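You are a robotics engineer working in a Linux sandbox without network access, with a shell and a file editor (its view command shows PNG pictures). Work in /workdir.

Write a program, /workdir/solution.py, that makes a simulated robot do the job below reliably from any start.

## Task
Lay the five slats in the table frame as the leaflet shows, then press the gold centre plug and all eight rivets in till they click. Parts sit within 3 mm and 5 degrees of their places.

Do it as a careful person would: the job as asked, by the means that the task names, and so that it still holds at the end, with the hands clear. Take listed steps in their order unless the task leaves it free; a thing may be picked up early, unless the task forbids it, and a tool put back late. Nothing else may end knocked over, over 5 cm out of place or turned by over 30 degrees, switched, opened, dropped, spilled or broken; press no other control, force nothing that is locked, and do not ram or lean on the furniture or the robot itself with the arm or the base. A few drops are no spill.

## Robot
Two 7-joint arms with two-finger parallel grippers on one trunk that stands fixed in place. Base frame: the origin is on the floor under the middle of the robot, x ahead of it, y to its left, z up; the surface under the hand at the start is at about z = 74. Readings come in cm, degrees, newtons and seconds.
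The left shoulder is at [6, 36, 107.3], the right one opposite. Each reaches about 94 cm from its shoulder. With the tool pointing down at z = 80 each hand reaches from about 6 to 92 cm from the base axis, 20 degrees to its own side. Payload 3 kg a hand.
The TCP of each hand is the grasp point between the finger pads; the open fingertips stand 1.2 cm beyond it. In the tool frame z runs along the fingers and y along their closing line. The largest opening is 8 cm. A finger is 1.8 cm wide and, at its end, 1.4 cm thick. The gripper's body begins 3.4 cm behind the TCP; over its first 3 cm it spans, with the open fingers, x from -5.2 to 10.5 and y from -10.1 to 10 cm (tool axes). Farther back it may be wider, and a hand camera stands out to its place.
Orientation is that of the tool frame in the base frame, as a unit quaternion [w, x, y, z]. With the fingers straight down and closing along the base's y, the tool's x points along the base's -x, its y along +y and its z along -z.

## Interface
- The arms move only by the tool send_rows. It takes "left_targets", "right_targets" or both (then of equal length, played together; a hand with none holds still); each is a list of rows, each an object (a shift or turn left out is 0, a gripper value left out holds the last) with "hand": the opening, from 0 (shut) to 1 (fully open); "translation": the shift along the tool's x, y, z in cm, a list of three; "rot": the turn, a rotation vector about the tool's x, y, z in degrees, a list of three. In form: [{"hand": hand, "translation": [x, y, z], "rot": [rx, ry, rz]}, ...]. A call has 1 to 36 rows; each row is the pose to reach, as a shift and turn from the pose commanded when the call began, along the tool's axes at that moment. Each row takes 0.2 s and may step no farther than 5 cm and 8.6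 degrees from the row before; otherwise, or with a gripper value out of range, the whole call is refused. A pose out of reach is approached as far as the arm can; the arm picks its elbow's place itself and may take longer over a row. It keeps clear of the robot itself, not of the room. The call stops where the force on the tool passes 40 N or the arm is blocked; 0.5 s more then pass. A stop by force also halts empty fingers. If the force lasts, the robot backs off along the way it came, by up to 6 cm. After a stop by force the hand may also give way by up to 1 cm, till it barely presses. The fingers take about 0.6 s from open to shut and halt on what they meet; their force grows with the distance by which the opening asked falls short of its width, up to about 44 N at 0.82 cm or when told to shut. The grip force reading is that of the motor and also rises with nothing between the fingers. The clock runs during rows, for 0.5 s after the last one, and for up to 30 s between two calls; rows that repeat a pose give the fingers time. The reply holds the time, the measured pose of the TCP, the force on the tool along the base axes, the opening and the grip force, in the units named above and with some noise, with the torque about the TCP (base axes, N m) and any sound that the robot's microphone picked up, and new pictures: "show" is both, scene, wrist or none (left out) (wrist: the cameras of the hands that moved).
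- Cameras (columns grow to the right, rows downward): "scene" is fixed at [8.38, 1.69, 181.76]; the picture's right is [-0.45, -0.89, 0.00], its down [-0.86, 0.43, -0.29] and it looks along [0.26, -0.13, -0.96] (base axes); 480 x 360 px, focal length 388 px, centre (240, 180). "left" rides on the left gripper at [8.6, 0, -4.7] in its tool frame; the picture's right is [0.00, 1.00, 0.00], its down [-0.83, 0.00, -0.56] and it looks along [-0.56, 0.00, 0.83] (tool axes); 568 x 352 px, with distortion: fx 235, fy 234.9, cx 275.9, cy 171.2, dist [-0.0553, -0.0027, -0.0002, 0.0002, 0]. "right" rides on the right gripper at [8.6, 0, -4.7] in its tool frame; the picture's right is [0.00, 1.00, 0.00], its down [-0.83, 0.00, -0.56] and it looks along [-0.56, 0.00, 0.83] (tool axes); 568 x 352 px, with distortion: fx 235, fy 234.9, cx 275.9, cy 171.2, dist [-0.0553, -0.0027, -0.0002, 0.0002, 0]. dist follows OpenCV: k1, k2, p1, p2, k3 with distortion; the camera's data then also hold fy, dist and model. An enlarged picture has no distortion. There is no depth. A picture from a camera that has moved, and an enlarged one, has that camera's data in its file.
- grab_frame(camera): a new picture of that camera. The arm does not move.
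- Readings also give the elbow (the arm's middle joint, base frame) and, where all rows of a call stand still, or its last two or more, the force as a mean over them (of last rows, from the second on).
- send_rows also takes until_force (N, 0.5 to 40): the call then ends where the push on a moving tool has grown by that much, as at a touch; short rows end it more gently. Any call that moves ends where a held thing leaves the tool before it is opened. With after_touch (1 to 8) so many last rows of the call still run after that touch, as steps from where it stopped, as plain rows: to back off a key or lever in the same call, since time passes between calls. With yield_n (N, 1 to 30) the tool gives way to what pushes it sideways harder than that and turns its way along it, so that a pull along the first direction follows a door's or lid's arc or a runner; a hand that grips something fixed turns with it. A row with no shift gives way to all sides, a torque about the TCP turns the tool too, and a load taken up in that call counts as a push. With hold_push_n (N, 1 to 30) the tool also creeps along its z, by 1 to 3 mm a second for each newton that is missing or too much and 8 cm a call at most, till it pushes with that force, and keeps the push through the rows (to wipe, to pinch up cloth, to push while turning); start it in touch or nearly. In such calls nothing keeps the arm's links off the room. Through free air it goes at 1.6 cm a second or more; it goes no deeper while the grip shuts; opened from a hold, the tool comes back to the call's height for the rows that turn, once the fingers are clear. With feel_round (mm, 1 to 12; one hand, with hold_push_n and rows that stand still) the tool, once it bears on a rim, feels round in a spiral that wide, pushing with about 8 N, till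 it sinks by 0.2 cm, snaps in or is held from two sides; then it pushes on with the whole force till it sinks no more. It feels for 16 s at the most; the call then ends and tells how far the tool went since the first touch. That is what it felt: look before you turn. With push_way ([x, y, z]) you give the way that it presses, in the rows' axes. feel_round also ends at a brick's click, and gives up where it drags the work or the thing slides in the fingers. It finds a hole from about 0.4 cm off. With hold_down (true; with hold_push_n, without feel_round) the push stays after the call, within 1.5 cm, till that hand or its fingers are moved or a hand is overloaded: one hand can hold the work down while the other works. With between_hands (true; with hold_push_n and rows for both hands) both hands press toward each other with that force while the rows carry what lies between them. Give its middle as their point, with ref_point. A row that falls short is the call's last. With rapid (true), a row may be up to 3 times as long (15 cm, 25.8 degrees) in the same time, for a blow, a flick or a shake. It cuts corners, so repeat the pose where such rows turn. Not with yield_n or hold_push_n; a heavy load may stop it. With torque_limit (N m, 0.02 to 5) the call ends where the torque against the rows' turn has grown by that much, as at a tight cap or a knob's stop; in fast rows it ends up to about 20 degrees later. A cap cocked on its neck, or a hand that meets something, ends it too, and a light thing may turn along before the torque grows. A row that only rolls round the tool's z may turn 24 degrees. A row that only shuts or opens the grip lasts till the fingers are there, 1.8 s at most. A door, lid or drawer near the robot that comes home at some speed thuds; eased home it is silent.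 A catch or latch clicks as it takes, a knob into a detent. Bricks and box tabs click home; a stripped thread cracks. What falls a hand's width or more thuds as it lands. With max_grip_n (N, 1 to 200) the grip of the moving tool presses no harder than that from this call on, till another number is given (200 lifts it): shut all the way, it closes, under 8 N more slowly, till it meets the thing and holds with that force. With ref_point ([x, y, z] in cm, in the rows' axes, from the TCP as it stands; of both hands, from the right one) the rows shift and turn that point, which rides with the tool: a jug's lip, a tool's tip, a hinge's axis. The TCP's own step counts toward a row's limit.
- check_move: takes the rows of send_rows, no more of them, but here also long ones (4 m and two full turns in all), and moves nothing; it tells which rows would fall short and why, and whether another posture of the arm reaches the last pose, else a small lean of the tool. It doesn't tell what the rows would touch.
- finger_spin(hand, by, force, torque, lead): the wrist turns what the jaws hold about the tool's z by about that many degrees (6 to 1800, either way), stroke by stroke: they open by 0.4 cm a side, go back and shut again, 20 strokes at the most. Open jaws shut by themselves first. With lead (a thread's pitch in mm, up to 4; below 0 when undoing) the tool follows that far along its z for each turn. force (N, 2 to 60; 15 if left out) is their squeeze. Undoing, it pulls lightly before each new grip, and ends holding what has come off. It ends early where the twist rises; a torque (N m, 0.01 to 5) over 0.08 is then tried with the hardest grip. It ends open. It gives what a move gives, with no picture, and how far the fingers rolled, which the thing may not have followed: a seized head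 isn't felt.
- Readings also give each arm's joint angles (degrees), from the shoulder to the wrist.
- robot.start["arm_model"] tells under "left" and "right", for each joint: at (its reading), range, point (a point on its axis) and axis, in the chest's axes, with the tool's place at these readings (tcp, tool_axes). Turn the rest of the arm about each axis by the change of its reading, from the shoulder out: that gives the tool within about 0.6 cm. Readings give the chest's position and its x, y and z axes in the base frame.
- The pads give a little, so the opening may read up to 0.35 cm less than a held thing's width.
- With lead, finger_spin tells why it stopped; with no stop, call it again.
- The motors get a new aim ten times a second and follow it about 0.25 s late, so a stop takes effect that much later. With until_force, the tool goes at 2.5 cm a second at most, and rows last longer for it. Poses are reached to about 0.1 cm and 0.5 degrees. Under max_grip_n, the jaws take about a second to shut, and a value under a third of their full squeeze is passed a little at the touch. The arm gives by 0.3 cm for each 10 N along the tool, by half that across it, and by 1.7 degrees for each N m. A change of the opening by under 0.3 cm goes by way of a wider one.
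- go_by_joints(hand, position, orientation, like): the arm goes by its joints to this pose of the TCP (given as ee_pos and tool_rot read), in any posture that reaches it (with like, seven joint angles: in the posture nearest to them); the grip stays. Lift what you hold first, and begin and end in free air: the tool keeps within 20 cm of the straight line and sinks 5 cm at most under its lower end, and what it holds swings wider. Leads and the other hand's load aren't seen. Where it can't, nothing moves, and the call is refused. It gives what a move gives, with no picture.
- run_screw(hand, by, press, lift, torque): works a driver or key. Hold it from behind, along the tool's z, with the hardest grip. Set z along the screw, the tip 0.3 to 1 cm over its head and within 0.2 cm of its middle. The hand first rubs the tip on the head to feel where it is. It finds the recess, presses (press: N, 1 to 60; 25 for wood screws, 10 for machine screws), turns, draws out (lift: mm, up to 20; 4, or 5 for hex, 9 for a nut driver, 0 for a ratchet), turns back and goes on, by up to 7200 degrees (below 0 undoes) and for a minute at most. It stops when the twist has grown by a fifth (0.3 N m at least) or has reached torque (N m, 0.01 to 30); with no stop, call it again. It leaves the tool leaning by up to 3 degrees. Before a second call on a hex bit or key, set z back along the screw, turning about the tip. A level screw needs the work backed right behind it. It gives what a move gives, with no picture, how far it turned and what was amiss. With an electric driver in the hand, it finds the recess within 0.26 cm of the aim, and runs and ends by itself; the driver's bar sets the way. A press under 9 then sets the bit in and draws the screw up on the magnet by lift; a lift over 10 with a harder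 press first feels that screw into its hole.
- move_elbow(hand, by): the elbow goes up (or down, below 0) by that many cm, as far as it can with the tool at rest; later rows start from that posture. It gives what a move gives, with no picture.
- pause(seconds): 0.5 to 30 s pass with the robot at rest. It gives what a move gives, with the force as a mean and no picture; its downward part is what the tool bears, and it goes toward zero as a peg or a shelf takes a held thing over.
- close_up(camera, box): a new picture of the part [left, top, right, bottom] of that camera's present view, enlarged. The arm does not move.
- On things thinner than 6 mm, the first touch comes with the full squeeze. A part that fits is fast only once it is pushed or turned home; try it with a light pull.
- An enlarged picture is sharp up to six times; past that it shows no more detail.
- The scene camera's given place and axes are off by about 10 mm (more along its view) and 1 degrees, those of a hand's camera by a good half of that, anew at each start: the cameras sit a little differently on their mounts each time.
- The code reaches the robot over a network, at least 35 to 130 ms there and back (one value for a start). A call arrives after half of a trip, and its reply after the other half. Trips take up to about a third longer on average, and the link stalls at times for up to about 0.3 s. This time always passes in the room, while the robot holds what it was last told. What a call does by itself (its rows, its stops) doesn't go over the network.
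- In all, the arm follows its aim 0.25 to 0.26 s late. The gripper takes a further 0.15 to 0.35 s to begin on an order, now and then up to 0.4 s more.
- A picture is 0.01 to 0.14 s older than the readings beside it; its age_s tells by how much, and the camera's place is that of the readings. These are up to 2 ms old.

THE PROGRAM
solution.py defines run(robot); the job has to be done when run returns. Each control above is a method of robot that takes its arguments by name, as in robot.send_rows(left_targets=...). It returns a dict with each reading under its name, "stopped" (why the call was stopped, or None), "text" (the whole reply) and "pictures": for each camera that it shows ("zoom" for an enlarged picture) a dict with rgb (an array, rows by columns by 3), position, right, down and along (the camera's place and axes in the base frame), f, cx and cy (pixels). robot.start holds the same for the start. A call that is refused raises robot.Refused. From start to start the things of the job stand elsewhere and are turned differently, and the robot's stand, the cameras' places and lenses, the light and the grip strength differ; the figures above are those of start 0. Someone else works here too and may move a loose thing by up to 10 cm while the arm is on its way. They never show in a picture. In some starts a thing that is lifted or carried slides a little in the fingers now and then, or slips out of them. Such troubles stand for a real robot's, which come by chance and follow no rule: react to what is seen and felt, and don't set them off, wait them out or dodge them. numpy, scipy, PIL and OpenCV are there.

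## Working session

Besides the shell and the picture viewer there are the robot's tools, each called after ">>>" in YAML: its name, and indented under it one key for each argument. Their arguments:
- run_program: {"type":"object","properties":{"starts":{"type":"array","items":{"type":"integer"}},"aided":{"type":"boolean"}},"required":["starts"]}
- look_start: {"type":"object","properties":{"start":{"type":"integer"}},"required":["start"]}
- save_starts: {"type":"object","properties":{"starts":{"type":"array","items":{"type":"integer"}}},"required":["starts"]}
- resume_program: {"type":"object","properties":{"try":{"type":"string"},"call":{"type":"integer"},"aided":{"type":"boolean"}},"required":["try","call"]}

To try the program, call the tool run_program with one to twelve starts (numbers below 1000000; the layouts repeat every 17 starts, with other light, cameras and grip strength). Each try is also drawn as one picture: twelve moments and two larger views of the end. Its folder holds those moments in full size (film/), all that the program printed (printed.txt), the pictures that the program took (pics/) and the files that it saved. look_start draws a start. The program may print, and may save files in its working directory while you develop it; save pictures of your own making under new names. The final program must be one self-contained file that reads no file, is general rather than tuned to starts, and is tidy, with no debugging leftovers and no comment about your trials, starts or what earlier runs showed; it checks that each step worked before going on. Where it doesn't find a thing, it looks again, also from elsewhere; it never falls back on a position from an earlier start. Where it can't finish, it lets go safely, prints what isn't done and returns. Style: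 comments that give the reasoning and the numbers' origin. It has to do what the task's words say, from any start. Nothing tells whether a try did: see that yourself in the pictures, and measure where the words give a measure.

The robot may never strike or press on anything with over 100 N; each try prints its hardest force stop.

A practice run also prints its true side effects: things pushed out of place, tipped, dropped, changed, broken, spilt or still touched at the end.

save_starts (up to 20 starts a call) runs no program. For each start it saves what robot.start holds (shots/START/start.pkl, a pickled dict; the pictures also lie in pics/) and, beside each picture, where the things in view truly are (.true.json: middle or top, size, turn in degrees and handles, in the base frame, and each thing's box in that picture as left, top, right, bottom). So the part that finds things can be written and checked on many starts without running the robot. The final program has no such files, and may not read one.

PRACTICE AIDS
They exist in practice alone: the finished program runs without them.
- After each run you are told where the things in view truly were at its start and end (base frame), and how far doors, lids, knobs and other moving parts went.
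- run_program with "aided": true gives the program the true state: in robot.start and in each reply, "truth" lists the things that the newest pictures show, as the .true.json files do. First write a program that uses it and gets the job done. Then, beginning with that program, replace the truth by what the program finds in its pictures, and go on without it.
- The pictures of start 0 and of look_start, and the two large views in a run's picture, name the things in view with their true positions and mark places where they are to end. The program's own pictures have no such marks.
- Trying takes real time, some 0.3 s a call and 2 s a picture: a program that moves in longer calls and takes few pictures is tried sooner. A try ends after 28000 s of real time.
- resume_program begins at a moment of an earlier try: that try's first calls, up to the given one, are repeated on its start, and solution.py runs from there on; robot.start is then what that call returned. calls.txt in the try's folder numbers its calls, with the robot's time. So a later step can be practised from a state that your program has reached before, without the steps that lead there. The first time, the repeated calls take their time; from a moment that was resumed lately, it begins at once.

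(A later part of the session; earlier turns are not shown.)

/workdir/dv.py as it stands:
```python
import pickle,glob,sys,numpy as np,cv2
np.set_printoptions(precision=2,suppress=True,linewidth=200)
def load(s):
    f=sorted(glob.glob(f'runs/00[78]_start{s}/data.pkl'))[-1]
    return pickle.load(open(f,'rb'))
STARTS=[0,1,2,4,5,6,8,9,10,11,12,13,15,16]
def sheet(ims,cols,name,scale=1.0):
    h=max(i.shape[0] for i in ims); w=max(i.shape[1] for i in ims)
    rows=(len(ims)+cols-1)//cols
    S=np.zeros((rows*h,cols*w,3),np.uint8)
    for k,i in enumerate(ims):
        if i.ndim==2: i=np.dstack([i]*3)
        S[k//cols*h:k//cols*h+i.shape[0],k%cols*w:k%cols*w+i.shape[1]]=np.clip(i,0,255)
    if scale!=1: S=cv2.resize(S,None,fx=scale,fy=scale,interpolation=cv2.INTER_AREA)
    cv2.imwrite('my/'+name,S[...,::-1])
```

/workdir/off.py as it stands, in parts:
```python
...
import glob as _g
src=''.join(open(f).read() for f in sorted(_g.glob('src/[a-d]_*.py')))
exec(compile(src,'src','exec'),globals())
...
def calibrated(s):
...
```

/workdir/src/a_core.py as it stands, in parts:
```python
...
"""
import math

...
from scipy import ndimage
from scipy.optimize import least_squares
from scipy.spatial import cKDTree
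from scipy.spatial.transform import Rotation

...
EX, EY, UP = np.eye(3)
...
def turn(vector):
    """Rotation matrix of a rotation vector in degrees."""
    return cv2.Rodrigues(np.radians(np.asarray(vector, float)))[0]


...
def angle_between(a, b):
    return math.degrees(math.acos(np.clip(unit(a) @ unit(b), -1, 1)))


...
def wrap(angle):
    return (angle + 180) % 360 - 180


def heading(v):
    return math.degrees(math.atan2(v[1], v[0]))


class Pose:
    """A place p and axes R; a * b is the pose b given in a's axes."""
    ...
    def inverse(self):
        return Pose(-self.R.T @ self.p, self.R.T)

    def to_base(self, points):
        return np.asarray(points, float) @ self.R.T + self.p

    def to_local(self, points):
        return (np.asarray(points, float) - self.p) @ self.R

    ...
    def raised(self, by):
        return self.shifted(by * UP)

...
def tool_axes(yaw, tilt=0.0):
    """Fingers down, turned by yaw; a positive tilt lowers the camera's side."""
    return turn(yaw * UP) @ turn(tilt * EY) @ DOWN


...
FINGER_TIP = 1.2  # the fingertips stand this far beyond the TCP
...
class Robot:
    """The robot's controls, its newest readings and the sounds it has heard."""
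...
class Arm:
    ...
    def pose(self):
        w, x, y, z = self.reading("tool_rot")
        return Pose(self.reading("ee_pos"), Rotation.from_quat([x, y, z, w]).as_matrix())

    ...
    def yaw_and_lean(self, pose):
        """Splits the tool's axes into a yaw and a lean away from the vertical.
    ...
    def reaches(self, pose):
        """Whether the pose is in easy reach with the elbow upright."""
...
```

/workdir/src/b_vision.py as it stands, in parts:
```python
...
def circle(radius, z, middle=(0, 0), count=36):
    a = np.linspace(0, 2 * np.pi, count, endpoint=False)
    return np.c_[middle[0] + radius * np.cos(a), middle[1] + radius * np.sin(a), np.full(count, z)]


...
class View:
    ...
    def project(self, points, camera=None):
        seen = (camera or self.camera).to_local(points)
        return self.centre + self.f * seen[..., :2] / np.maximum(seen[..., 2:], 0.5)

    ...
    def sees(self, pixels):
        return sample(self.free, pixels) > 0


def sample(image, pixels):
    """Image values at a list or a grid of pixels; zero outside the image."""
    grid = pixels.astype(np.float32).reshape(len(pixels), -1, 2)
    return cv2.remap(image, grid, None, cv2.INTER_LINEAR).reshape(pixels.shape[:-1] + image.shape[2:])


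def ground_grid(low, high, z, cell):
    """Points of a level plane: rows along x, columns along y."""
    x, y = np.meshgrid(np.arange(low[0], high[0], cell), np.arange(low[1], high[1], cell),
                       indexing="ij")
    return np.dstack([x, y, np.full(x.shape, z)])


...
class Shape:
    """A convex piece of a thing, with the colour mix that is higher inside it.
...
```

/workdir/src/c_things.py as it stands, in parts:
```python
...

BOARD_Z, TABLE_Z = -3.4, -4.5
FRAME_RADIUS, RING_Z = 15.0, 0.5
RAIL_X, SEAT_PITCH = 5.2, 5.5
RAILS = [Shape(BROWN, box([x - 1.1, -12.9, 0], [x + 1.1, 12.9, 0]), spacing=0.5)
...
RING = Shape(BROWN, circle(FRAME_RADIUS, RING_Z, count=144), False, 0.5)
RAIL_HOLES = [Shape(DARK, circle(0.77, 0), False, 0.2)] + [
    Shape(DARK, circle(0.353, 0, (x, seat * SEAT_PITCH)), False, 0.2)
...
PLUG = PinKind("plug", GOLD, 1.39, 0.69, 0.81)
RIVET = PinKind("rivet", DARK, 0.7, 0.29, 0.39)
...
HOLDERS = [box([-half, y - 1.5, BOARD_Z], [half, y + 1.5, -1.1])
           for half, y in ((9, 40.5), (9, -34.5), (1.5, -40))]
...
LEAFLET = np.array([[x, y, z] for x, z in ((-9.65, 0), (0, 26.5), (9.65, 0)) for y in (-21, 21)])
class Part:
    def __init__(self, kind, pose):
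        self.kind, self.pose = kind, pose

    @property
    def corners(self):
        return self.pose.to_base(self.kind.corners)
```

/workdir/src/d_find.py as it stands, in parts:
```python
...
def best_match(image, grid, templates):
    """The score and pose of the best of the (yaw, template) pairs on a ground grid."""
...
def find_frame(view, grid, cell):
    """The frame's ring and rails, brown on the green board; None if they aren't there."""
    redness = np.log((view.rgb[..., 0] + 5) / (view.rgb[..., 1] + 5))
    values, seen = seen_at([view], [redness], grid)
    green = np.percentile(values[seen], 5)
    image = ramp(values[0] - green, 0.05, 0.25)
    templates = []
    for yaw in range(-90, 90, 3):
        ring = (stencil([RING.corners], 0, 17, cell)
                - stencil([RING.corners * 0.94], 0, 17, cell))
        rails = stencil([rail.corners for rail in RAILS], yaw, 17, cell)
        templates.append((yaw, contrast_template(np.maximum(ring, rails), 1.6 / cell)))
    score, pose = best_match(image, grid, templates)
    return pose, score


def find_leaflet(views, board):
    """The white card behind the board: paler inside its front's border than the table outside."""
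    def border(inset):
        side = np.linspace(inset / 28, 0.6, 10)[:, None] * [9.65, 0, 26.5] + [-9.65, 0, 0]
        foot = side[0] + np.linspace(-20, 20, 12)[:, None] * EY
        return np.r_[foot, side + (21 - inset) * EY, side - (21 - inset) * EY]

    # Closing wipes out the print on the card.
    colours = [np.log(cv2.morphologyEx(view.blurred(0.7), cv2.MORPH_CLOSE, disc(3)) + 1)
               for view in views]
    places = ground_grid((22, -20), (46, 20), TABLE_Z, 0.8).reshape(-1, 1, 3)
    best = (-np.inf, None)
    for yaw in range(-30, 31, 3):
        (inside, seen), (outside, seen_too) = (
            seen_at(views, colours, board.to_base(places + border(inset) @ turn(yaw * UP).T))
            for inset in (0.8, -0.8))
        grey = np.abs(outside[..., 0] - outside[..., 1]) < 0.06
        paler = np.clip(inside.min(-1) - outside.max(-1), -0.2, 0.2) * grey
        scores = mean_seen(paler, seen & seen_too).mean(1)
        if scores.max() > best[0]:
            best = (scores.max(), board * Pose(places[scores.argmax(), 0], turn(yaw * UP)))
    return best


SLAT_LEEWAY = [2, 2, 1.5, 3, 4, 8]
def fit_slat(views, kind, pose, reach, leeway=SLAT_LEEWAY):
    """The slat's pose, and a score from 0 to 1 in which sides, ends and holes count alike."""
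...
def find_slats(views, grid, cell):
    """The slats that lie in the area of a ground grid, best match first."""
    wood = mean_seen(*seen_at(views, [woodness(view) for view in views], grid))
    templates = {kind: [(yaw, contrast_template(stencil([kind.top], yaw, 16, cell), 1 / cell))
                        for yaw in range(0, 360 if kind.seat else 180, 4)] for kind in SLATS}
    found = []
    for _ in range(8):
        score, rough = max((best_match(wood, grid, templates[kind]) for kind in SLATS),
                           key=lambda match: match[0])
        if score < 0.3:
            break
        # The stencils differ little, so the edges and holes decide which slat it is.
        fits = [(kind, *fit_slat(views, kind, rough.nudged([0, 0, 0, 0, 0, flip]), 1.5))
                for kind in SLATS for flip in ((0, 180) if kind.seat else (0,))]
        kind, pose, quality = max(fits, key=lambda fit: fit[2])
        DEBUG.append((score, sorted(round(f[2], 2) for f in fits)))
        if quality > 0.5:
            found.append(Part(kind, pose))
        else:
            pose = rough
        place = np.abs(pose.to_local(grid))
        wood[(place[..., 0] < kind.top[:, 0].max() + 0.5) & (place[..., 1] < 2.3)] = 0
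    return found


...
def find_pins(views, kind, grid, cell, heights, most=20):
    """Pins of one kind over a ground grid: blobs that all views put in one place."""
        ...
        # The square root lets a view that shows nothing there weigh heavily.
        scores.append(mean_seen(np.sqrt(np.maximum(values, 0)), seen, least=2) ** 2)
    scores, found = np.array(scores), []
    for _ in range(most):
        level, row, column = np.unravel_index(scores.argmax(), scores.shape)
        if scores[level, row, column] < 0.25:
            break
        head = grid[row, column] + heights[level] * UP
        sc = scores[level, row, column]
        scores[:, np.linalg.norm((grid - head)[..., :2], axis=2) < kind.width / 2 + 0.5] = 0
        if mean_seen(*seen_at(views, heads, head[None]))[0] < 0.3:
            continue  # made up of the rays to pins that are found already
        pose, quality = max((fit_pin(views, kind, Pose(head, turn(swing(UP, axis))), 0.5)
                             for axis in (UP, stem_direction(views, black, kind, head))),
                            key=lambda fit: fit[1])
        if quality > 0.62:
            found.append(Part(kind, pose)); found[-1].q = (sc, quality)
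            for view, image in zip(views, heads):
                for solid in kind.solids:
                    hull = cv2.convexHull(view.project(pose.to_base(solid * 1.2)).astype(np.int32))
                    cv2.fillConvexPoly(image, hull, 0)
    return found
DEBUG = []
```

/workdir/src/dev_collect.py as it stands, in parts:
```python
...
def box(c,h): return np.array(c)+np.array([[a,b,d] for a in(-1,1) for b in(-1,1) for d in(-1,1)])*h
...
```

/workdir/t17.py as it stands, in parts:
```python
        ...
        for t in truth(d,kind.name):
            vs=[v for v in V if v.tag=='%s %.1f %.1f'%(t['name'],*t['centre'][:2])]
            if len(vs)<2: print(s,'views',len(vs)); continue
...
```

```bash
cd /workdir && python3 - <<'EOF'
p='src/d_find.py'; s=open(p).read()
s=s.replace('''            best = (scores.max(), board * Pose(places[scores.argmax(), 0], turn(yaw * UP)))
    return best
''','''            best = (scores.max(), board * Pose(places[scores.argmax(), 0], turn(yaw * UP)))
    front = [Shape(PALE, LEAFLET[:4], spacing=1.0)]
    return Fit(views, best[1], front, [1, 1, 0, 0, 0, 3], 1.5).pose if best[0] > 0.04 else None
''')
s=s.replace('''    score, pose = best_match(image, grid, templates)
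    return pose, score
''','''    score, pose = best_match(image, grid, templates)
    return pose if score > 0.3 else None  # the frame scores about 0.6


def balance_white(arm, view, frame):
    """Takes out the camera's colour cast by the board's green round the frame."""
    pixels = view.project(frame.to_base(ground_grid((-16, -16), (16, 16), BOARD_Z, 0.5)))
    colours = sample(view.rgb, pixels)[view.sees(pixels)] + 1
    green = colours[:, 1] / colours[:, 0]
    board = np.median(colours[green > np.percentile(green, 80)], axis=0)
    arm.white_balance = (arm.white_balance * BOARD_COLOUR * board[1] / board).astype(np.float32)
''')
s=s.replace("        DEBUG.append((score, sorted(round(f[2], 2) for f in fits)))\n","").replace("DEBUG = []\n","")
s=s.replace("        sc = scores[level, row, column]\n","").replace("found.append(Part(kind, pose)); found[-1].q = (sc, quality)","found.append(Part(kind, pose, quality))")
s=s.replace('''            found.append(Part(kind, pose))
        else:''','''            found.append(Part(kind, pose, quality))
        else:''')
open(p,'w').write(s)
p='src/c_things.py'; s=open(p).read()
s=s.replace('''BOARD_Z, TABLE_Z = -3.4, -4.5
''','''BOARD_Z, TABLE_Z = -3.4, -4.5
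BOARD_COLOUR = np.array([0.86, 1.0, 0.88])
''')
s=s.replace('''    def __init__(self, kind, pose):
        self.kind, self.pose = kind, pose
''','''    def __init__(self, kind, pose, quality=1.0):
        self.kind, self.pose, self.quality = kind, pose, quality
        self.failures = 0
''')
s=s.replace('''RAIL_HOLES = [''','''SPACERS = [box([x - 1.1, y - 0.7, 0], [x + 1.1, y + 0.7, 0.6])
           for x in (-RAIL_X, RAIL_X) for y in SEAT_PITCH * np.array([-1.5, -0.5, 0.5, 1.5])]
RAIL_HOLES = [''')
open(p,'w').write(s)
p='src/a_core.py'; s=open(p).read()
s=s.replace("from scipy.optimize import least_squares\nfrom scipy.spatial import cKDTree\n","from scipy.spatial import ConvexHull\n")
open(p,'w').write(s)
p='off.py'; s=open(p).read()
s=s.replace("src/[a-d]_*.py","src/[a-f]_*.py")
open(p,'w').write(s)
EOF
cat > src/e_plan.py <<'EOF'


# ---------------------------------------------------------------- room for the hand

def surface(low, high, spacing):
    """Points over the faces of a box."""
    steps = [np.linspace(a, b, math.ceil((b - a) / spacing) + 1) for a, b in zip(low, high)]
    grid = np.array(np.meshgrid(*steps)).reshape(3, -1).T
    return grid[(np.isclose(grid, low) | np.isclose(grid, high)).any(1)]


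# In the tool frame: the gripper's body, the box on its back, the camera, the wrist.
HAND_BODY = np.concatenate([surface([-2.3, -10.1, -6.4], [2.3, 10.1, -3.4], 1.0),
                            surface([-2.3, -10.1, -11.0], [2.3, 10.1, -7.4], 2.5),
                            surface([-5.2, -5.0, -8.5], [-2.3, 5.0, -4.7], 1.0),
                            surface([2.3, -2.5, -9.0], [9.7, 2.5, -5.0], 1.0),
                            surface([9.7, -2.5, -10.0], [11.3, 2.5, -6.4], 1.0),
                            surface([-4.4, -4.4, -15.0], [4.4, 4.4, -11.0], 2.2),
                            surface([-7.0, -7.0, -28.0], [7.0, 7.0, -15.0], 3.5)])


def hand_points(shut, opened):
    """The hand, with the room its fingers sweep between two openings."""
    outer = opened / 2
    finger = np.concatenate([surface([-0.9, shut / 2, -0.8], [0.9, outer + 1.4, FINGER_TIP], 0.45),
                             surface([-1.1, shut / 2 + 0.6, -2.0], [1.1, outer + 2.7, -0.8], 0.7),
                             surface([-1.2, shut / 2 + 0.6, -3.4], [1.2, outer + 4.5, -2.0], 0.9)])
    return np.concatenate([finger, finger * [1, -1, 1], HAND_BODY])


class Solid:
    """A convex obstacle, grown by a margin."""

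    def __init__(self, corners, margin=0.0):
        self.planes = np.unique(ConvexHull(corners).equations.round(4), axis=0)
        self.margin = margin
        self.low, self.high = corners.min(0) - margin, corners.max(0) + margin


def clearance(points, solids, enough=1.0):
    """The least distance from the points to the solids, as far as it is under enough."""
    least, low, high = enough, points.min(0), points.max(0)
    for solid in solids:
        if (low - solid.high).max() < least and (solid.low - high).max() < least:
            near = points[((points > solid.low - enough) & (points < solid.high + enough)).all(1)]
            if len(near):
                depth = (near @ solid.planes[:, :3].T + solid.planes[:, 3]).max(1).min()
                least = min(least, depth - solid.margin)
    return least


class Bench:
    """What is known of the things on the bench."""

    def __init__(self, frame):
        self.board = frame  # the frame starts out in the board's middle
        self.frame = frame
        self.leaflet = None
        self.loose = []  # parts, in the base frame
        self.fitted = {}  # by their place; their poses are in the frame's axes

    def fitted_parts(self):
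        return [Part(part.kind, self.frame * part.pose) for part in self.fitted.values()]

    def solids(self, without=None):
        """All that the hand has to keep off. The wall is 61 cm left of the board's middle."""
        on_board = [box([-22, -70, TABLE_Z - 5], [70, 70, TABLE_Z]),
                    box([-17, -43, TABLE_Z], [17, 43, BOARD_Z])] + HOLDERS
        solids = [Solid(self.board.to_base(corners)) for corners in on_board]
        solids.append(Solid(self.board.to_base(box([-80, 61, -20], [80, 80, 80])), 1.5))
        solids.append(Solid(self.frame.to_base(np.r_[circle(FRAME_RADIUS, BOARD_Z),
                                                     circle(FRAME_RADIUS, 0.6)])))
        if self.leaflet:
            solids.append(Solid(self.leaflet.to_base(LEAFLET), 1.0))
        else:  # not found yet: keep off the bench behind the board altogether
            solids.append(Solid(self.board.to_base(box([24, -30, TABLE_Z], [45, 30, 22]))))
        for part in self.loose + self.fitted_parts():
            if part is not without:
                solids += [Solid(part.pose.to_base(corners)) for corners in part.kind.solids]
        return solids


class Grip:
    """A way to hold a part: the part's pose in the tool frame, and what speaks against it."""

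    def __init__(self, held, opening, cost):
        self.held, self.opening, self.cost = held, opening, cost

    def tool(self, part_pose):
        return part_pose * self.held.inverse()


def lean_of(tool):
    return angle_between(tool.R[:, 2], -UP)


def slat_grips(kind):
    """Across the slat, near its middle, and only 0.5 cm deep.

    A finger is all but as thick as the gap between two laid slats, so it has
    to stay above the neighbour while the slat is already between the spacers.
    """
    straight = min(kind.top[8, 0] - 1.0, 8.0)  # the fingers have to bear on both long sides
    for flip, pitch, room in itertools.product((0, 180), (0, 12, -12, 24, -24), (1.6, 0.9, 0.5)):
        for shift in np.linspace(-straight, straight, 17):
            axes = tool_axes(flip, pitch)
            lowest = FINGER_TIP * abs(axes[2, 2]) + 0.9 * abs(axes[2, 0])
            tool = Pose([shift, 0, lowest - 0.5 - abs(pitch) / 80], axes)
            yield Grip(tool.inverse(), kind.width + room,
                       abs(shift) / 3 + abs(pitch) / 8 + 0.5 * (1.6 - room))


def pin_grips(pin):
    """By the head; best in the pads' lengthwise groove, the fingertips level with its underside."""
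    upright = pin.pose.R[2, 2] > math.cos(math.radians(15))
    level = heading(np.cross(pin.pose.R[2], UP)) - 90  # the spin that has both pads at one height
    spins = np.arange(0, 360, 15) if upright else level + np.array([0, 180, 12, 192, -12, 168])
    pitches = (0, 8, -8, 16, -16, 24, -24) if upright else np.arange(-180, 180, 5)
    for spin, pitch in itertools.product(spins, pitches):
        axes = tool_axes(spin, pitch)
        tool = pin.pose * Pose(R=axes)
        if lean_of(tool) > 50:
            continue
        for side, depth, room in itertools.product((0, 0.35, -0.35), (0.85, 0.65, 1.05, 1.2), (1.4, 0.7)):
            yield Grip(Pose([side, 0, depth], axes.T), pin.kind.width + room,
                       abs(pitch) / 8 + 3 * abs(side) + 3 * abs(depth - 0.85) + 0.5 * (1.4 - room)
                       + (lean_of(tool) / 30) ** 2 + 5 * abs(tool.R[2, 1]))


def crowding(room):
    """The cost of a clearance; the arm keeps to its aim within about 0.1 cm."""
    return math.inf if room < 0.1 else 0.6 / room - 0.6


def awkwardness(arm, tool):
    """A slight cost for a hand that is far from its easiest yaw and upright."""
    yaw, _ = arm.yaw_and_lean(tool)
    return (wrap(yaw) / 120) ** 2 + (lean_of(tool) / 40) ** 2


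def cheapest(options, first_cost, further_cost):
    """The option with the least sum of both costs, and that sum; the second is slow to get."""
    best, least = None, math.inf
    for cost, option in sorted(((first_cost(o), o) for o in options), key=lambda pair: pair[0]):
        if cost >= least:
            break
        cost += further_cost(option)
        if cost < least:
            best, least = option, cost
    return best, least


def approach_cost(arm, tool, points, solids):
    """What it costs to bring the hand down to this pose; infinite if it can't get there."""
    if not (arm.reaches(tool) and arm.reaches(tool.raised(8))):
        return math.inf
    room = clearance(tool.to_base(points), solids)
    if room >= 0.1:
        room = min([room] + [clearance(tool.raised(h).to_base(points), solids) for h in (1, 4, 8)])
    return crowding(room)
EOF
sed -i 's/^import math$/import itertools\nimport math/' src/a_core.py
cat > t19.py <<'EOF'
from off import *
import time
class C:
    def __init__(s,st): s.start=st
def true_parts(s):
    import json
    try: d=load(s); T=d['truth']
    except Exception:
        T={}
        for f in glob.glob(f'shots/{s}/pics/*.true.json'):
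            j=json.load(open(f)); j=j if isinstance(j,list) else j.get('things',j)
            for t in j: T[t['name'],round(t['centre'][0]),round(t['centre'][1])]=t
        T=list(T.values())
    return T
for s in STARTS:
    st=pickle.load(open(f'shots/{s}/start.pkl','rb')); R=Robot(C(st))
    d,arms,V=calibrated(s); F=arms['left'].F; B=Bench(F)
    B.leaflet=find_leaflet([v for v in V if v.tag=='survey' and v.arm.side=='left'],F)
    for t in d['truth']:
        vs=[v for v in V if v.tag=='%s %.1f %.1f'%(t['name'],*t['centre'][:2])]; c=np.array(t['centre'])
        if 'slat' in t['name']:
            kind=[k for k in SLATS if k.name[:4]==t['name'][:4]][0]; p=Pose(c+.7*UP,turn((t['yaw']-90)*UP))
            if t['tilt']: p=fit_slat(vs,kind,p,1)[0]
            B.loose.append(Part(kind,p))
        elif 'rivet' in t['name'] or 'plug' in t['name']:
            kind=RIVET if 'rivet' in t['name'] else PLUG
            p=Pose(c+UP) if not t['tilt'] else min(find_pins(vs,kind,ground_grid(c-3,c+3,74,.15),.15,np.arange(.7,4.3,.3),most=3),key=lambda p:np.linalg.norm(p.pose.p-c)).pose
            B.loose.append(Part(kind,p))
    pickle.dump((F.p,F.R,B.leaflet.p,B.leaflet.R,[(p.kind.name,p.pose.p,p.pose.R) for p in B.loose]),open(f'my/scene{s}.pkl','wb'))
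    out=[]
    for part in sorted(B.loose,key=lambda p:(SLATS+[PLUG,RIVET]).index(p.kind)):
        arm=R.left if F.to_local(part.pose.p)[1]>0 else R.right; t0=time.time()
        solids=B.solids(part); grips=slat_grips(part.kind) if part.kind in SLATS else pin_grips(part)
        g,c=cheapest(grips,lambda g:g.cost+awkwardness(arm,g.tool(part.pose)),lambda g:approach_cost(arm,g.tool(part.pose),hand_points(part.kind.width-.2,g.opening),solids))
        if g is None or c>1.5:
            out.append('%s %s %s t%.1f'%(part.kind.name[:5],F.to_local(part.pose.p).round(1).tolist(),'NONE' if g is None else 'c%.1f held %s pitch %.0f lean %.0f yaw %.0f open %.1f room %.2f'%(c,g.held.p.round(2).tolist(),np.degrees(np.arctan2(-g.held.R[0,2],-g.held.R[2,2])),lean_of(g.tool(part.pose)),arm.yaw_and_lean(g.tool(part.pose))[0],g.opening,clearance(g.tool(part.pose).to_base(hand_points(part.kind.width-.2,g.opening)),solids)),time.time()-t0))
        B.loose.remove(part)
    for o in out: print(s,o)
EOF
python3 t19.py
```

```text
0 long  [0.0, 20.2, -2.0] c4.2 held [0.0, 0.0, 0.7] pitch -0 lean 0 yaw 0 open 4.5 room 0.14 t0.8
0 middl [0.0, -20.2, -2.0] c5.4 held [5.0, -0.0, 0.7] pitch -0 lean 0 yaw 0 open 5.6 room 0.14 t1.0
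0 plug [-16.7, -30.1, -0.9] c4.6 held [0.0, 0.0, 1.05] pitch -24 lean 24 yaw -0 open 4.2 room 1.00 t5.3
0 rivet [-5.4, 44.1, -2.0] c3.2 held [0.0, 0.0, 0.85] pitch -16 lean 16 yaw 90 open 2.8 room 0.75 t3.6
0 rivet [-15.6, 36.5, -0.9] c4.0 held [0.0, 0.0, 0.85] pitch -24 lean 24 yaw 0 open 2.8 room 1.00 t4.5
1 long  [0.0, 20.2, -2.0] c4.4 held [0.0, 0.0, 0.7] pitch -0 lean 0 yaw 0 open 4.5 room 0.14 t1.0
1 middl [-0.0, -20.2, -2.0] c4.4 held [0.0, 0.0, 0.7] pitch -0 lean 0 yaw 0 open 4.5 room 0.14 t1.0
1 plug [1.3, -37.4, -0.8] c2.8 held [0.0, 0.0, 1.2] pitch -0 lean 4 yaw 90 open 4.2 room 0.35 t3.7
2 long  [0.0, 20.2, -2.0] c5.9 held [7.68, -0.0, 2.36] pitch -12 lean 12 yaw 0 open 4.9 room 0.31 t1.3
2 middl [0.0, -20.2, -2.0] c5.9 held [7.68, -0.0, 2.36] pitch -12 lean 12 yaw 0 open 4.9 room 0.31 t1.3
4 long  [0.0, 20.2, -2.0] c6.1 held [7.68, -0.0, 2.36] pitch -12 lean 12 yaw 0 open 4.9 room 0.29 t1.2
4 middl [-1.7, -18.4, -2.0] NONE t1.4
4 short [0.0, 34.2, -2.0] c1.6 held [3.34, 0.0, 0.7] pitch -0 lean 0 yaw 0 open 5.6 room 0.58 t0.3
4 short [-0.0, -27.2, -2.0] c1.9 held [4.46, -0.0, 0.7] pitch -0 lean 0 yaw -0 open 5.6 room 0.58 t0.4
4 rivet [-9.8, 42.5, -0.9] c2.9 held [0.0, 0.0, 1.05] pitch -8 lean 8 yaw -30 open 2.8 room 0.35 t2.4
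4 rivet [-13.1, -24.0, -0.9] c2.4 held [0.0, 0.0, 0.85] pitch -16 lean 16 yaw -0 open 2.8 room 1.00 t2.1
5 long  [0.0, 20.2, -2.0] c5.8 held [0.0, 0.0, 0.7] pitch -0 lean 0 yaw 0 open 4.5 room 0.10 t1.4
5 middl [0.0, -20.2, -2.0] c5.8 held [0.0, 0.0, 0.7] pitch -0 lean 0 yaw 0 open 4.5 room 0.10 t1.5
6 long  [0.0, 20.2, -2.0] c5.9 held [7.68, -0.0, 2.36] pitch -12 lean 12 yaw -0 open 4.9 room 0.32 t1.2
6 middl [0.0, -20.2, -2.0] c5.9 held [7.68, -0.0, 2.36] pitch -12 lean 12 yaw 0 open 4.9 room 0.32 t1.3
6 plug [25.8, -31.7, -3.1] c10.7 held [0.0, 0.0, 1.2] pitch 25 lean 45 yaw 179 open 4.2 room 0.41 t3.6
8 long  [0.0, 20.2, -1.9] c3.9 held [0.0, 0.0, 0.7] pitch -0 lean 0 yaw 0 open 4.5 room 0.15 t0.7
8 middl [0.0, -20.2, -1.9] c4.7 held [3.0, -0.0, 0.7] pitch -0 lean 0 yaw 0 open 4.9 room 0.15 t0.9
8 short [0.0, 34.2, -1.9] c1.7 held [3.9, 0.0, 0.7] pitch -0 lean 0 yaw 0 open 5.6 room 0.60 t0.3
8 short [0.0, -27.2, -1.9] c1.6 held [3.9, -0.0, 0.7] pitch -0 lean 0 yaw -0 open 5.6 room 0.65 t0.3
8 rivet [-1.1, -43.8, -1.9] c1.5 held [0.0, 0.0, 0.85] pitch 8 lean 8 yaw 75 open 2.8 room 0.98 t1.6
9 long  [-0.0, 20.2, -2.0] c4.0 held [0.0, 0.0, 0.7] pitch -0 lean 0 yaw 0 open 4.5 room 0.15 t0.8
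9 middl [-0.0, -20.2, -2.0] c4.0 held [0.0, 0.0, 0.7] pitch -0 lean 0 yaw 0 open 4.5 room 0.15 t0.9
9 rivet [-16.4, 23.5, -2.6] c6.7 held [0.0, 0.0, 1.2] pitch 30 lean 25 yaw 7 open 2.8 room 0.45 t1.7
9 rivet [2.1, -36.6, -0.6] c2.2 held [0.0, 0.0, 1.2] pitch -0 lean 5 yaw 30 open 2.8 room 0.47 t2.4
10 long  [0.0, 20.2, -2.0] c4.3 held [0.0, 0.0, 0.7] pitch -0 lean 0 yaw -0 open 4.5 room 0.14 t1.0
10 middl [0.0, -20.2, -2.0] c4.3 held [0.0, 0.0, 0.7] pitch -0 lean 0 yaw 0 open 4.5 room 0.14 t1.0
10 rivet [-3.2, -31.9, -0.9] c2.2 held [0.35, 0.0, 0.85] pitch -0 lean 0 yaw 90 open 2.8 room 0.52 t2.3
11 long  [0.0, 20.2, -2.0] c6.1 held [7.68, -0.0, 2.36] pitch -12 lean 12 yaw 0 open 4.9 room 0.28 t1.4
11 middl [0.1, -20.2, -2.0] c5.9 held [7.68, -0.0, 2.36] pitch -12 lean 12 yaw 0 open 5.6 room 0.27 t1.3
11 short [-6.5, 35.6, -2.0] c3.3 held [-4.51, 0.0, -0.23] pitch -12 lean 12 yaw 4 open 5.6 room 0.71 t0.7
12 long  [0.0, 20.2, -2.0] c4.2 held [0.0, 0.0, 0.7] pitch -0 lean 0 yaw 0 open 4.5 room 0.14 t1.0
12 middl [-0.0, -20.2, -2.0] c4.2 held [0.0, 0.0, 0.7] pitch -0 lean 0 yaw -0 open 4.5 room 0.14 t0.9
12 rivet [2.4, -41.6, -0.9] c1.7 held [0.35, 0.0, 0.85] pitch -0 lean 0 yaw -15 open 2.8 room 0.49 t2.0
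13 long  [0.0, 20.2, -1.9] c3.5 held [0.0, 0.0, 0.7] pitch -0 lean 0 yaw -0 open 4.5 room 0.17 t0.7
13 middl [-0.0, -20.2, -1.9] c4.6 held [5.0, -0.0, 0.7] pitch -0 lean 0 yaw 0 open 5.6 room 0.17 t0.9
13 short [-0.0, -27.2, -1.9] c1.8 held [4.46, -0.0, 0.7] pitch -0 lean 0 yaw -0 open 5.6 room 0.67 t0.4
13 rivet [-7.5, 45.3, -1.9] c1.6 held [0.0, 0.0, 0.85] pitch -8 lean 8 yaw 45 open 2.8 room 0.63 t1.5
13 rivet [-10.7, 48.7, -1.9] c2.5 held [0.0, 0.0, 0.85] pitch -16 lean 16 yaw -30 open 2.8 room 1.00 t2.7
13 rivet [-16.5, -31.8, -0.8] c4.0 held [0.0, 0.0, 0.85] pitch -24 lean 24 yaw 0 open 2.8 room 1.00 t4.4
15 long  [0.0, 20.2, -2.0] c4.3 held [0.0, 0.0, 0.7] pitch -0 lean 0 yaw 0 open 4.5 room 0.14 t0.9
15 middl [0.0, -20.2, -2.0] c5.1 held [3.0, -0.0, 0.7] pitch -0 lean 0 yaw 0 open 4.9 room 0.14 t1.1
15 short [0.0, 34.2, -2.0] c1.7 held [3.9, 0.0, 0.7] pitch -0 lean 0 yaw 0 open 5.6 room 0.59 t0.3
15 short [0.0, -27.2, -2.0] c1.6 held [3.9, -0.0, 0.7] pitch -0 lean 0 yaw 0 open 5.6 room 0.64 t0.3
15 rivet [-13.8, 37.0, -0.9] c4.0 held [0.0, 0.0, 0.85] pitch -24 lean 24 yaw 0 open 2.8 room 1.00 t4.2
15 rivet [-12.7, 44.5, -2.0] c2.5 held [0.0, 0.0, 0.85] pitch -16 lean 16 yaw 0 open 2.8 room 0.85 t2.5
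15 rivet [-9.9, -42.7, -2.6] c6.2 held [0.0, 0.0, 1.2] pitch 25 lean 22 yaw 77 open 2.8 room 0.46 t2.3
16 long  [-0.0, 20.2, -2.0] c4.1 held [0.0, 0.0, 0.7] pitch -0 lean 0 yaw 0 open 4.5 room 0.14 t0.8
16 middl [0.0, -20.2, -2.0] c4.1 held [0.0, 0.0, 0.7] pitch -0 lean 0 yaw -0 open 4.5 room 0.14 t0.9
```

```bash
cd /workdir && ls && wc -l src/* && cat src/a_core.py
```

```text
dv.py
geo1.py
geo2.py
geo3.py
lib0.py
mont.py
my
off.py
pics
runs
shots
solution.py
src
start0
t1.py
t10.py
t11.py
t12.py
t13.py
t14.py
t15.py
t16.py
t17.py
t18.py
t19.py
t2.py
t3.py
t4.py
t5.py
t6.py
t7.py
t8.py
t9.py
  261 src/a_core.py
  220 src/b_vision.py
   91 src/c_things.py
  222 src/d_find.py
   60 src/dev_collect.py
  160 src/e_plan.py
 1014 total
"""Builds the side table top: five slats, the centre plug and eight rivets.

Both hand cameras are first calibrated on the frame's holes. Every part is then
found by fitting its known shape to pictures from two places, is measured again
in the fingers before it is set down, and is checked where it ends.
Lengths are in cm, angles in degrees, forces in N; poses are in the base frame.
"""
import itertools
import math

import cv2
import numpy as np
from scipy import ndimage
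from scipy.spatial import ConvexHull
from scipy.spatial.transform import Rotation

# ---------------------------------------------------------------- geometry

EX, EY, UP = np.eye(3)
DOWN = np.diag([-1.0, 1.0, -1.0])  # fingers down, camera on the robot's side


def unit(v):
    v = np.asarray(v, float)
    return v / np.maximum(np.linalg.norm(v, axis=-1, keepdims=True), 1e-9)


def turn(vector):
    """Rotation matrix of a rotation vector in degrees."""
    return cv2.Rodrigues(np.radians(np.asarray(vector, float)))[0]


def turn_vector(matrix):
    return Rotation.from_matrix(matrix).as_rotvec(degrees=True)


def angle_between(a, b):
    return math.degrees(math.acos(np.clip(unit(a) @ unit(b), -1, 1)))


def swing(a, b):
    """Rotation vector of the shortest turn that takes direction a to b."""
    return unit(np.cross(a, b)) * angle_between(a, b)


def wrap(angle):
    return (angle + 180) % 360 - 180


def heading(v):
    return math.degrees(math.atan2(v[1], v[0]))


class Pose:
    """A place p and axes R; a * b is the pose b given in a's axes."""

    def __init__(self, p=(0, 0, 0), R=np.eye(3)):
        self.p, self.R = np.array(p, float), np.array(R, float)

    def __mul__(self, other):
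        return Pose(self.p + self.R @ other.p, self.R @ other.R)

    def inverse(self):
        return Pose(-self.R.T @ self.p, self.R.T)

    def to_base(self, points):
        return np.asarray(points, float) @ self.R.T + self.p

    def to_local(self, points):
        return (np.asarray(points, float) - self.p) @ self.R

    def shifted(self, by):
        return Pose(self.p + by, self.R)

    def raised(self, by):
        return self.shifted(by * UP)

    def backed(self, by):
        """A tool pose drawn back along its fingers."""
        return self.shifted(-by * self.R[:, 2])

    def nudged(self, step):
        """Shifted by step[:3] and turned by step[3:6], both in its own axes."""
        return self * Pose(step[:3], turn(step[3:6]))


def tool_axes(yaw, tilt=0.0):
    """Fingers down, turned by yaw; a positive tilt lowers the camera's side."""
    return turn(yaw * UP) @ turn(tilt * EY) @ DOWN


def camera_axes(picture):
    axes = np.column_stack([picture[k] for k in ("right", "down", "along")])
    return Rotation.from_matrix(axes).as_matrix()


class Trouble(Exception):
    """A step did not work; the caller looks again and retries."""


# ---------------------------------------------------------------- the arms

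FINGER_TIP = 1.2  # the fingertips stand this far beyond the TCP
FULL_OPENING = 8.0

# Link lengths from robot.start["arm_model"]: shoulder to elbow, elbow to wrist,
# the wrist's offset from the tool's axis, and from there down to the TCP.
UPPER_ARM, FOREARM, WRIST_OFFSET, HAND_LENGTH = 32.66, 39.28, 8.8, 20.7
FOREARM_KINK = 12.1  # between the line from elbow to wrist and the forearm's roll axis
# Shoulder to wrist. Folded closer (elbow joint past 169) the arm throws its
# elbow sideways, where the wall is; the upper limit is an all but straight arm.
WRIST_RANGE = (24.2, 70.9)
LAST_JOINT_MIDDLE, LAST_JOINT_SWING = -45.0, 154.0  # -209 to 119, less 10 each way


class Robot:
    """The robot's controls, its newest readings and the sounds it has heard."""

    def __init__(self, controls):
        self.controls = controls
        self.readings = controls.start
        self.sounds = []
        self.left, self.right = Arm(self, "left"), Arm(self, "right")
        self.arms = (self.left, self.right)

    def call(self, name, **arguments):
        self.readings = getattr(self.controls, name)(**arguments)
        for line in self.readings["text"].splitlines():
            if line.startswith("heard:"):
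                self.sounds += line[6:].replace(",", " ").split()
        return self.readings["stopped"]


class Arm:
    def __init__(self, robot, side):
        self.robot, self.side = robot, side
        self.sign = 1 if side == "left" else -1
        start = robot.readings
        chest = Pose(start["chest position"], np.array(start["chest axes"]).T)
        self.shoulder = chest.to_base(start["arm_model"][side]["point"][0])
        picture = start["pictures"][side]
        self.given_mount = self.pose.inverse() * Pose(picture["position"], camera_axes(picture))
        self.mount = self.given_mount  # the camera in the tool frame, till it is calibrated
        self.white_balance = np.ones(3, np.float32)
        self.lens = {k: float(picture[k]) for k in ("f", "cx", "cy")}
        self.distortion = float(picture.get("dist", [0.0])[0])
        self.picture_size = np.array(picture["rgb"].shape[1::-1], float)

    def reading(self, name):
        return np.array(self.robot.readings[f"{self.side}_{name}"], float)

    @property
    def pose(self):
        w, x, y, z = self.reading("tool_rot")
        return Pose(self.reading("ee_pos"), Rotation.from_quat([x, y, z, w]).as_matrix())

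    @property
    def gap(self):
        return float(self.reading("finger_gap"))

    def yaw_and_lean(self, pose):
        """Splits the tool's axes into a yaw and a lean away from the vertical.

        The yaw is counted within the last joint's range, so that going
        straight from one yaw to another never runs into that joint's stop.
        """
        lean = swing(-UP, pose.R[:, 2])
        yaw = heading(-(turn(-lean) @ pose.R)[:, 0])
        middle = heading(pose.p - self.shoulder) + self.sign * LAST_JOINT_MIDDLE
        return middle + wrap(yaw - middle), lean

    def reaches(self, pose):
        """Whether the pose is in easy reach with the elbow upright."""
        along = pose.R[:, 2]
        hand = pose.p - HAND_LENGTH * along - self.shoulder
        forearm = unit(hand * [1, 1, 0])
        for _ in range(5):  # the wrist's offset lies in the plane of forearm and tool
            offset = unit(forearm - (forearm @ along) * along)
            wrist = hand - WRIST_OFFSET * offset
            span = np.linalg.norm(wrist)
            cosine = (span**2 + FOREARM**2 - UPPER_ARM**2) / (2 * span * FOREARM)
            slope = math.asin(wrist[2] / span) - math.acos(np.clip(cosine, -1, 1))
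            slope -= math.radians(FOREARM_KINK)
            forearm = math.cos(slope) * unit(wrist * [1, 1, 0]) + math.sin(slope) * UP
        last_joint = self.sign * heading([-pose.R[:, 0] @ offset, -pose.R[:, 1] @ offset])
        return (WRIST_RANGE[0] < span < WRIST_RANGE[1]
                and angle_between(forearm, along) > 12  # a straight wrist flips over
                and abs(wrap(last_joint - LAST_JOINT_MIDDLE)) < LAST_JOINT_SWING)

    def line(self, start, end, step=3.5, turn_step=7.5):
        """Poses from start to end, one a row, easing in and out on long ways."""
        (yaw0, lean0), (yaw1, lean1) = self.yaw_and_lean(start), self.yaw_and_lean(end)
        sweep = math.hypot(yaw1 - yaw0, np.linalg.norm(lean1 - lean0))
        count = max(1, math.ceil(max(np.linalg.norm(end.p - start.p) / step, sweep / turn_step)))
        shares = np.ones(count) if count < 3 else np.r_[0.5, np.ones(count - 1), 0.5]
        return [Pose(start.p + s * (end.p - start.p),
                     turn(lean0 + s * (lean1 - lean0)) @ tool_axes(yaw0 + s * (yaw1 - yaw0)))
                for s in np.cumsum(shares) / shares.sum()]

    def play(self, poses, opening=None, **options):
        """Runs through the poses, one a row; returns why it stopped early, or None.

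        Rows count from the commanded pose but are worked out from the measured
        one, so each call also takes out the error that the last one left.
        """
        while poses:
            back, rows = self.pose.inverse(), []
            for pose in poses[:36]:
                step = back * pose
                rotation = turn_vector(step.R)
                if np.linalg.norm(rotation) > 160:  # rotation vectors wrap round at 180
                    break
                rows.append({"translation": step.p.tolist(), "rot": rotation.tolist()})
                if opening is not None:
                    rows[-1]["hand"] = float(np.clip(opening / FULL_OPENING, 0, 1))
            stopped = self.robot.call("send_rows", **{f"{self.side}_targets": rows}, **options)
            if stopped:
                return stopped
            poses = poses[len(rows):]
            if poses:
                poses = self.line(self.pose, poses[0]) + poses[1:]
        return None

    def move(self, *stations, step=3.5, rest=1, **options):
        """Moves in straight lines through the stations, then rests some rows."""
        poses, last = [], self.pose
        for station in stations:
            poses += self.line(last, station, step)
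            last = station
        return self.play(poses + [last] * rest, **options)

    def settle_at(self, pose, within=0.04):
        """Corrects what is left of the way to a pose in free air."""
        for _ in range(3):
            if (np.linalg.norm(self.pose.p - pose.p) < within
                    and np.linalg.norm(turn_vector(pose.R.T @ self.pose.R)) < 0.3):
                break
            stopped = self.move(pose)
            if stopped:
                raise Trouble(stopped)

    def fingers(self, opening, rows=3, **options):
        return self.play([self.pose] * rows, opening, **options)

    def aimed_at(self, target, axes, distance):
        """The tool's pose with these axes that has the target on the camera's axis."""
        return Pose(target - axes @ (self.mount.p + distance * self.mount.R[:, 2]), axes)

    def picture(self, points):
        """A picture enlarged to the part of the view that holds these points."""
        seen = (self.pose * self.mount).to_local(points)
        seen = seen[:, :2] / np.maximum(seen[:, 2:], 1.0)
        seen *= 1 + self.distortion * np.minimum((seen**2).sum(1, keepdims=True), 2.0)
        pixels = seen * self.lens["f"] + [self.lens["cx"], self.lens["cy"]]
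        size = self.picture_size
        low, high = np.clip(pixels.min(0), 0, size), np.clip(pixels.max(0), 0, size)
        half = size / 2 * max(((high - low) / size).max(), 1 / 6)  # sharp up to six times
        middle = np.clip((low + high) / 2, half, size - half)
        box = np.clip(np.r_[middle - half, middle + half], 0, np.r_[size, size])
        reply = self.robot.controls.close_up(camera=self.side, box=box.tolist())
        return View(self, reply["pictures"]["zoom"])
```

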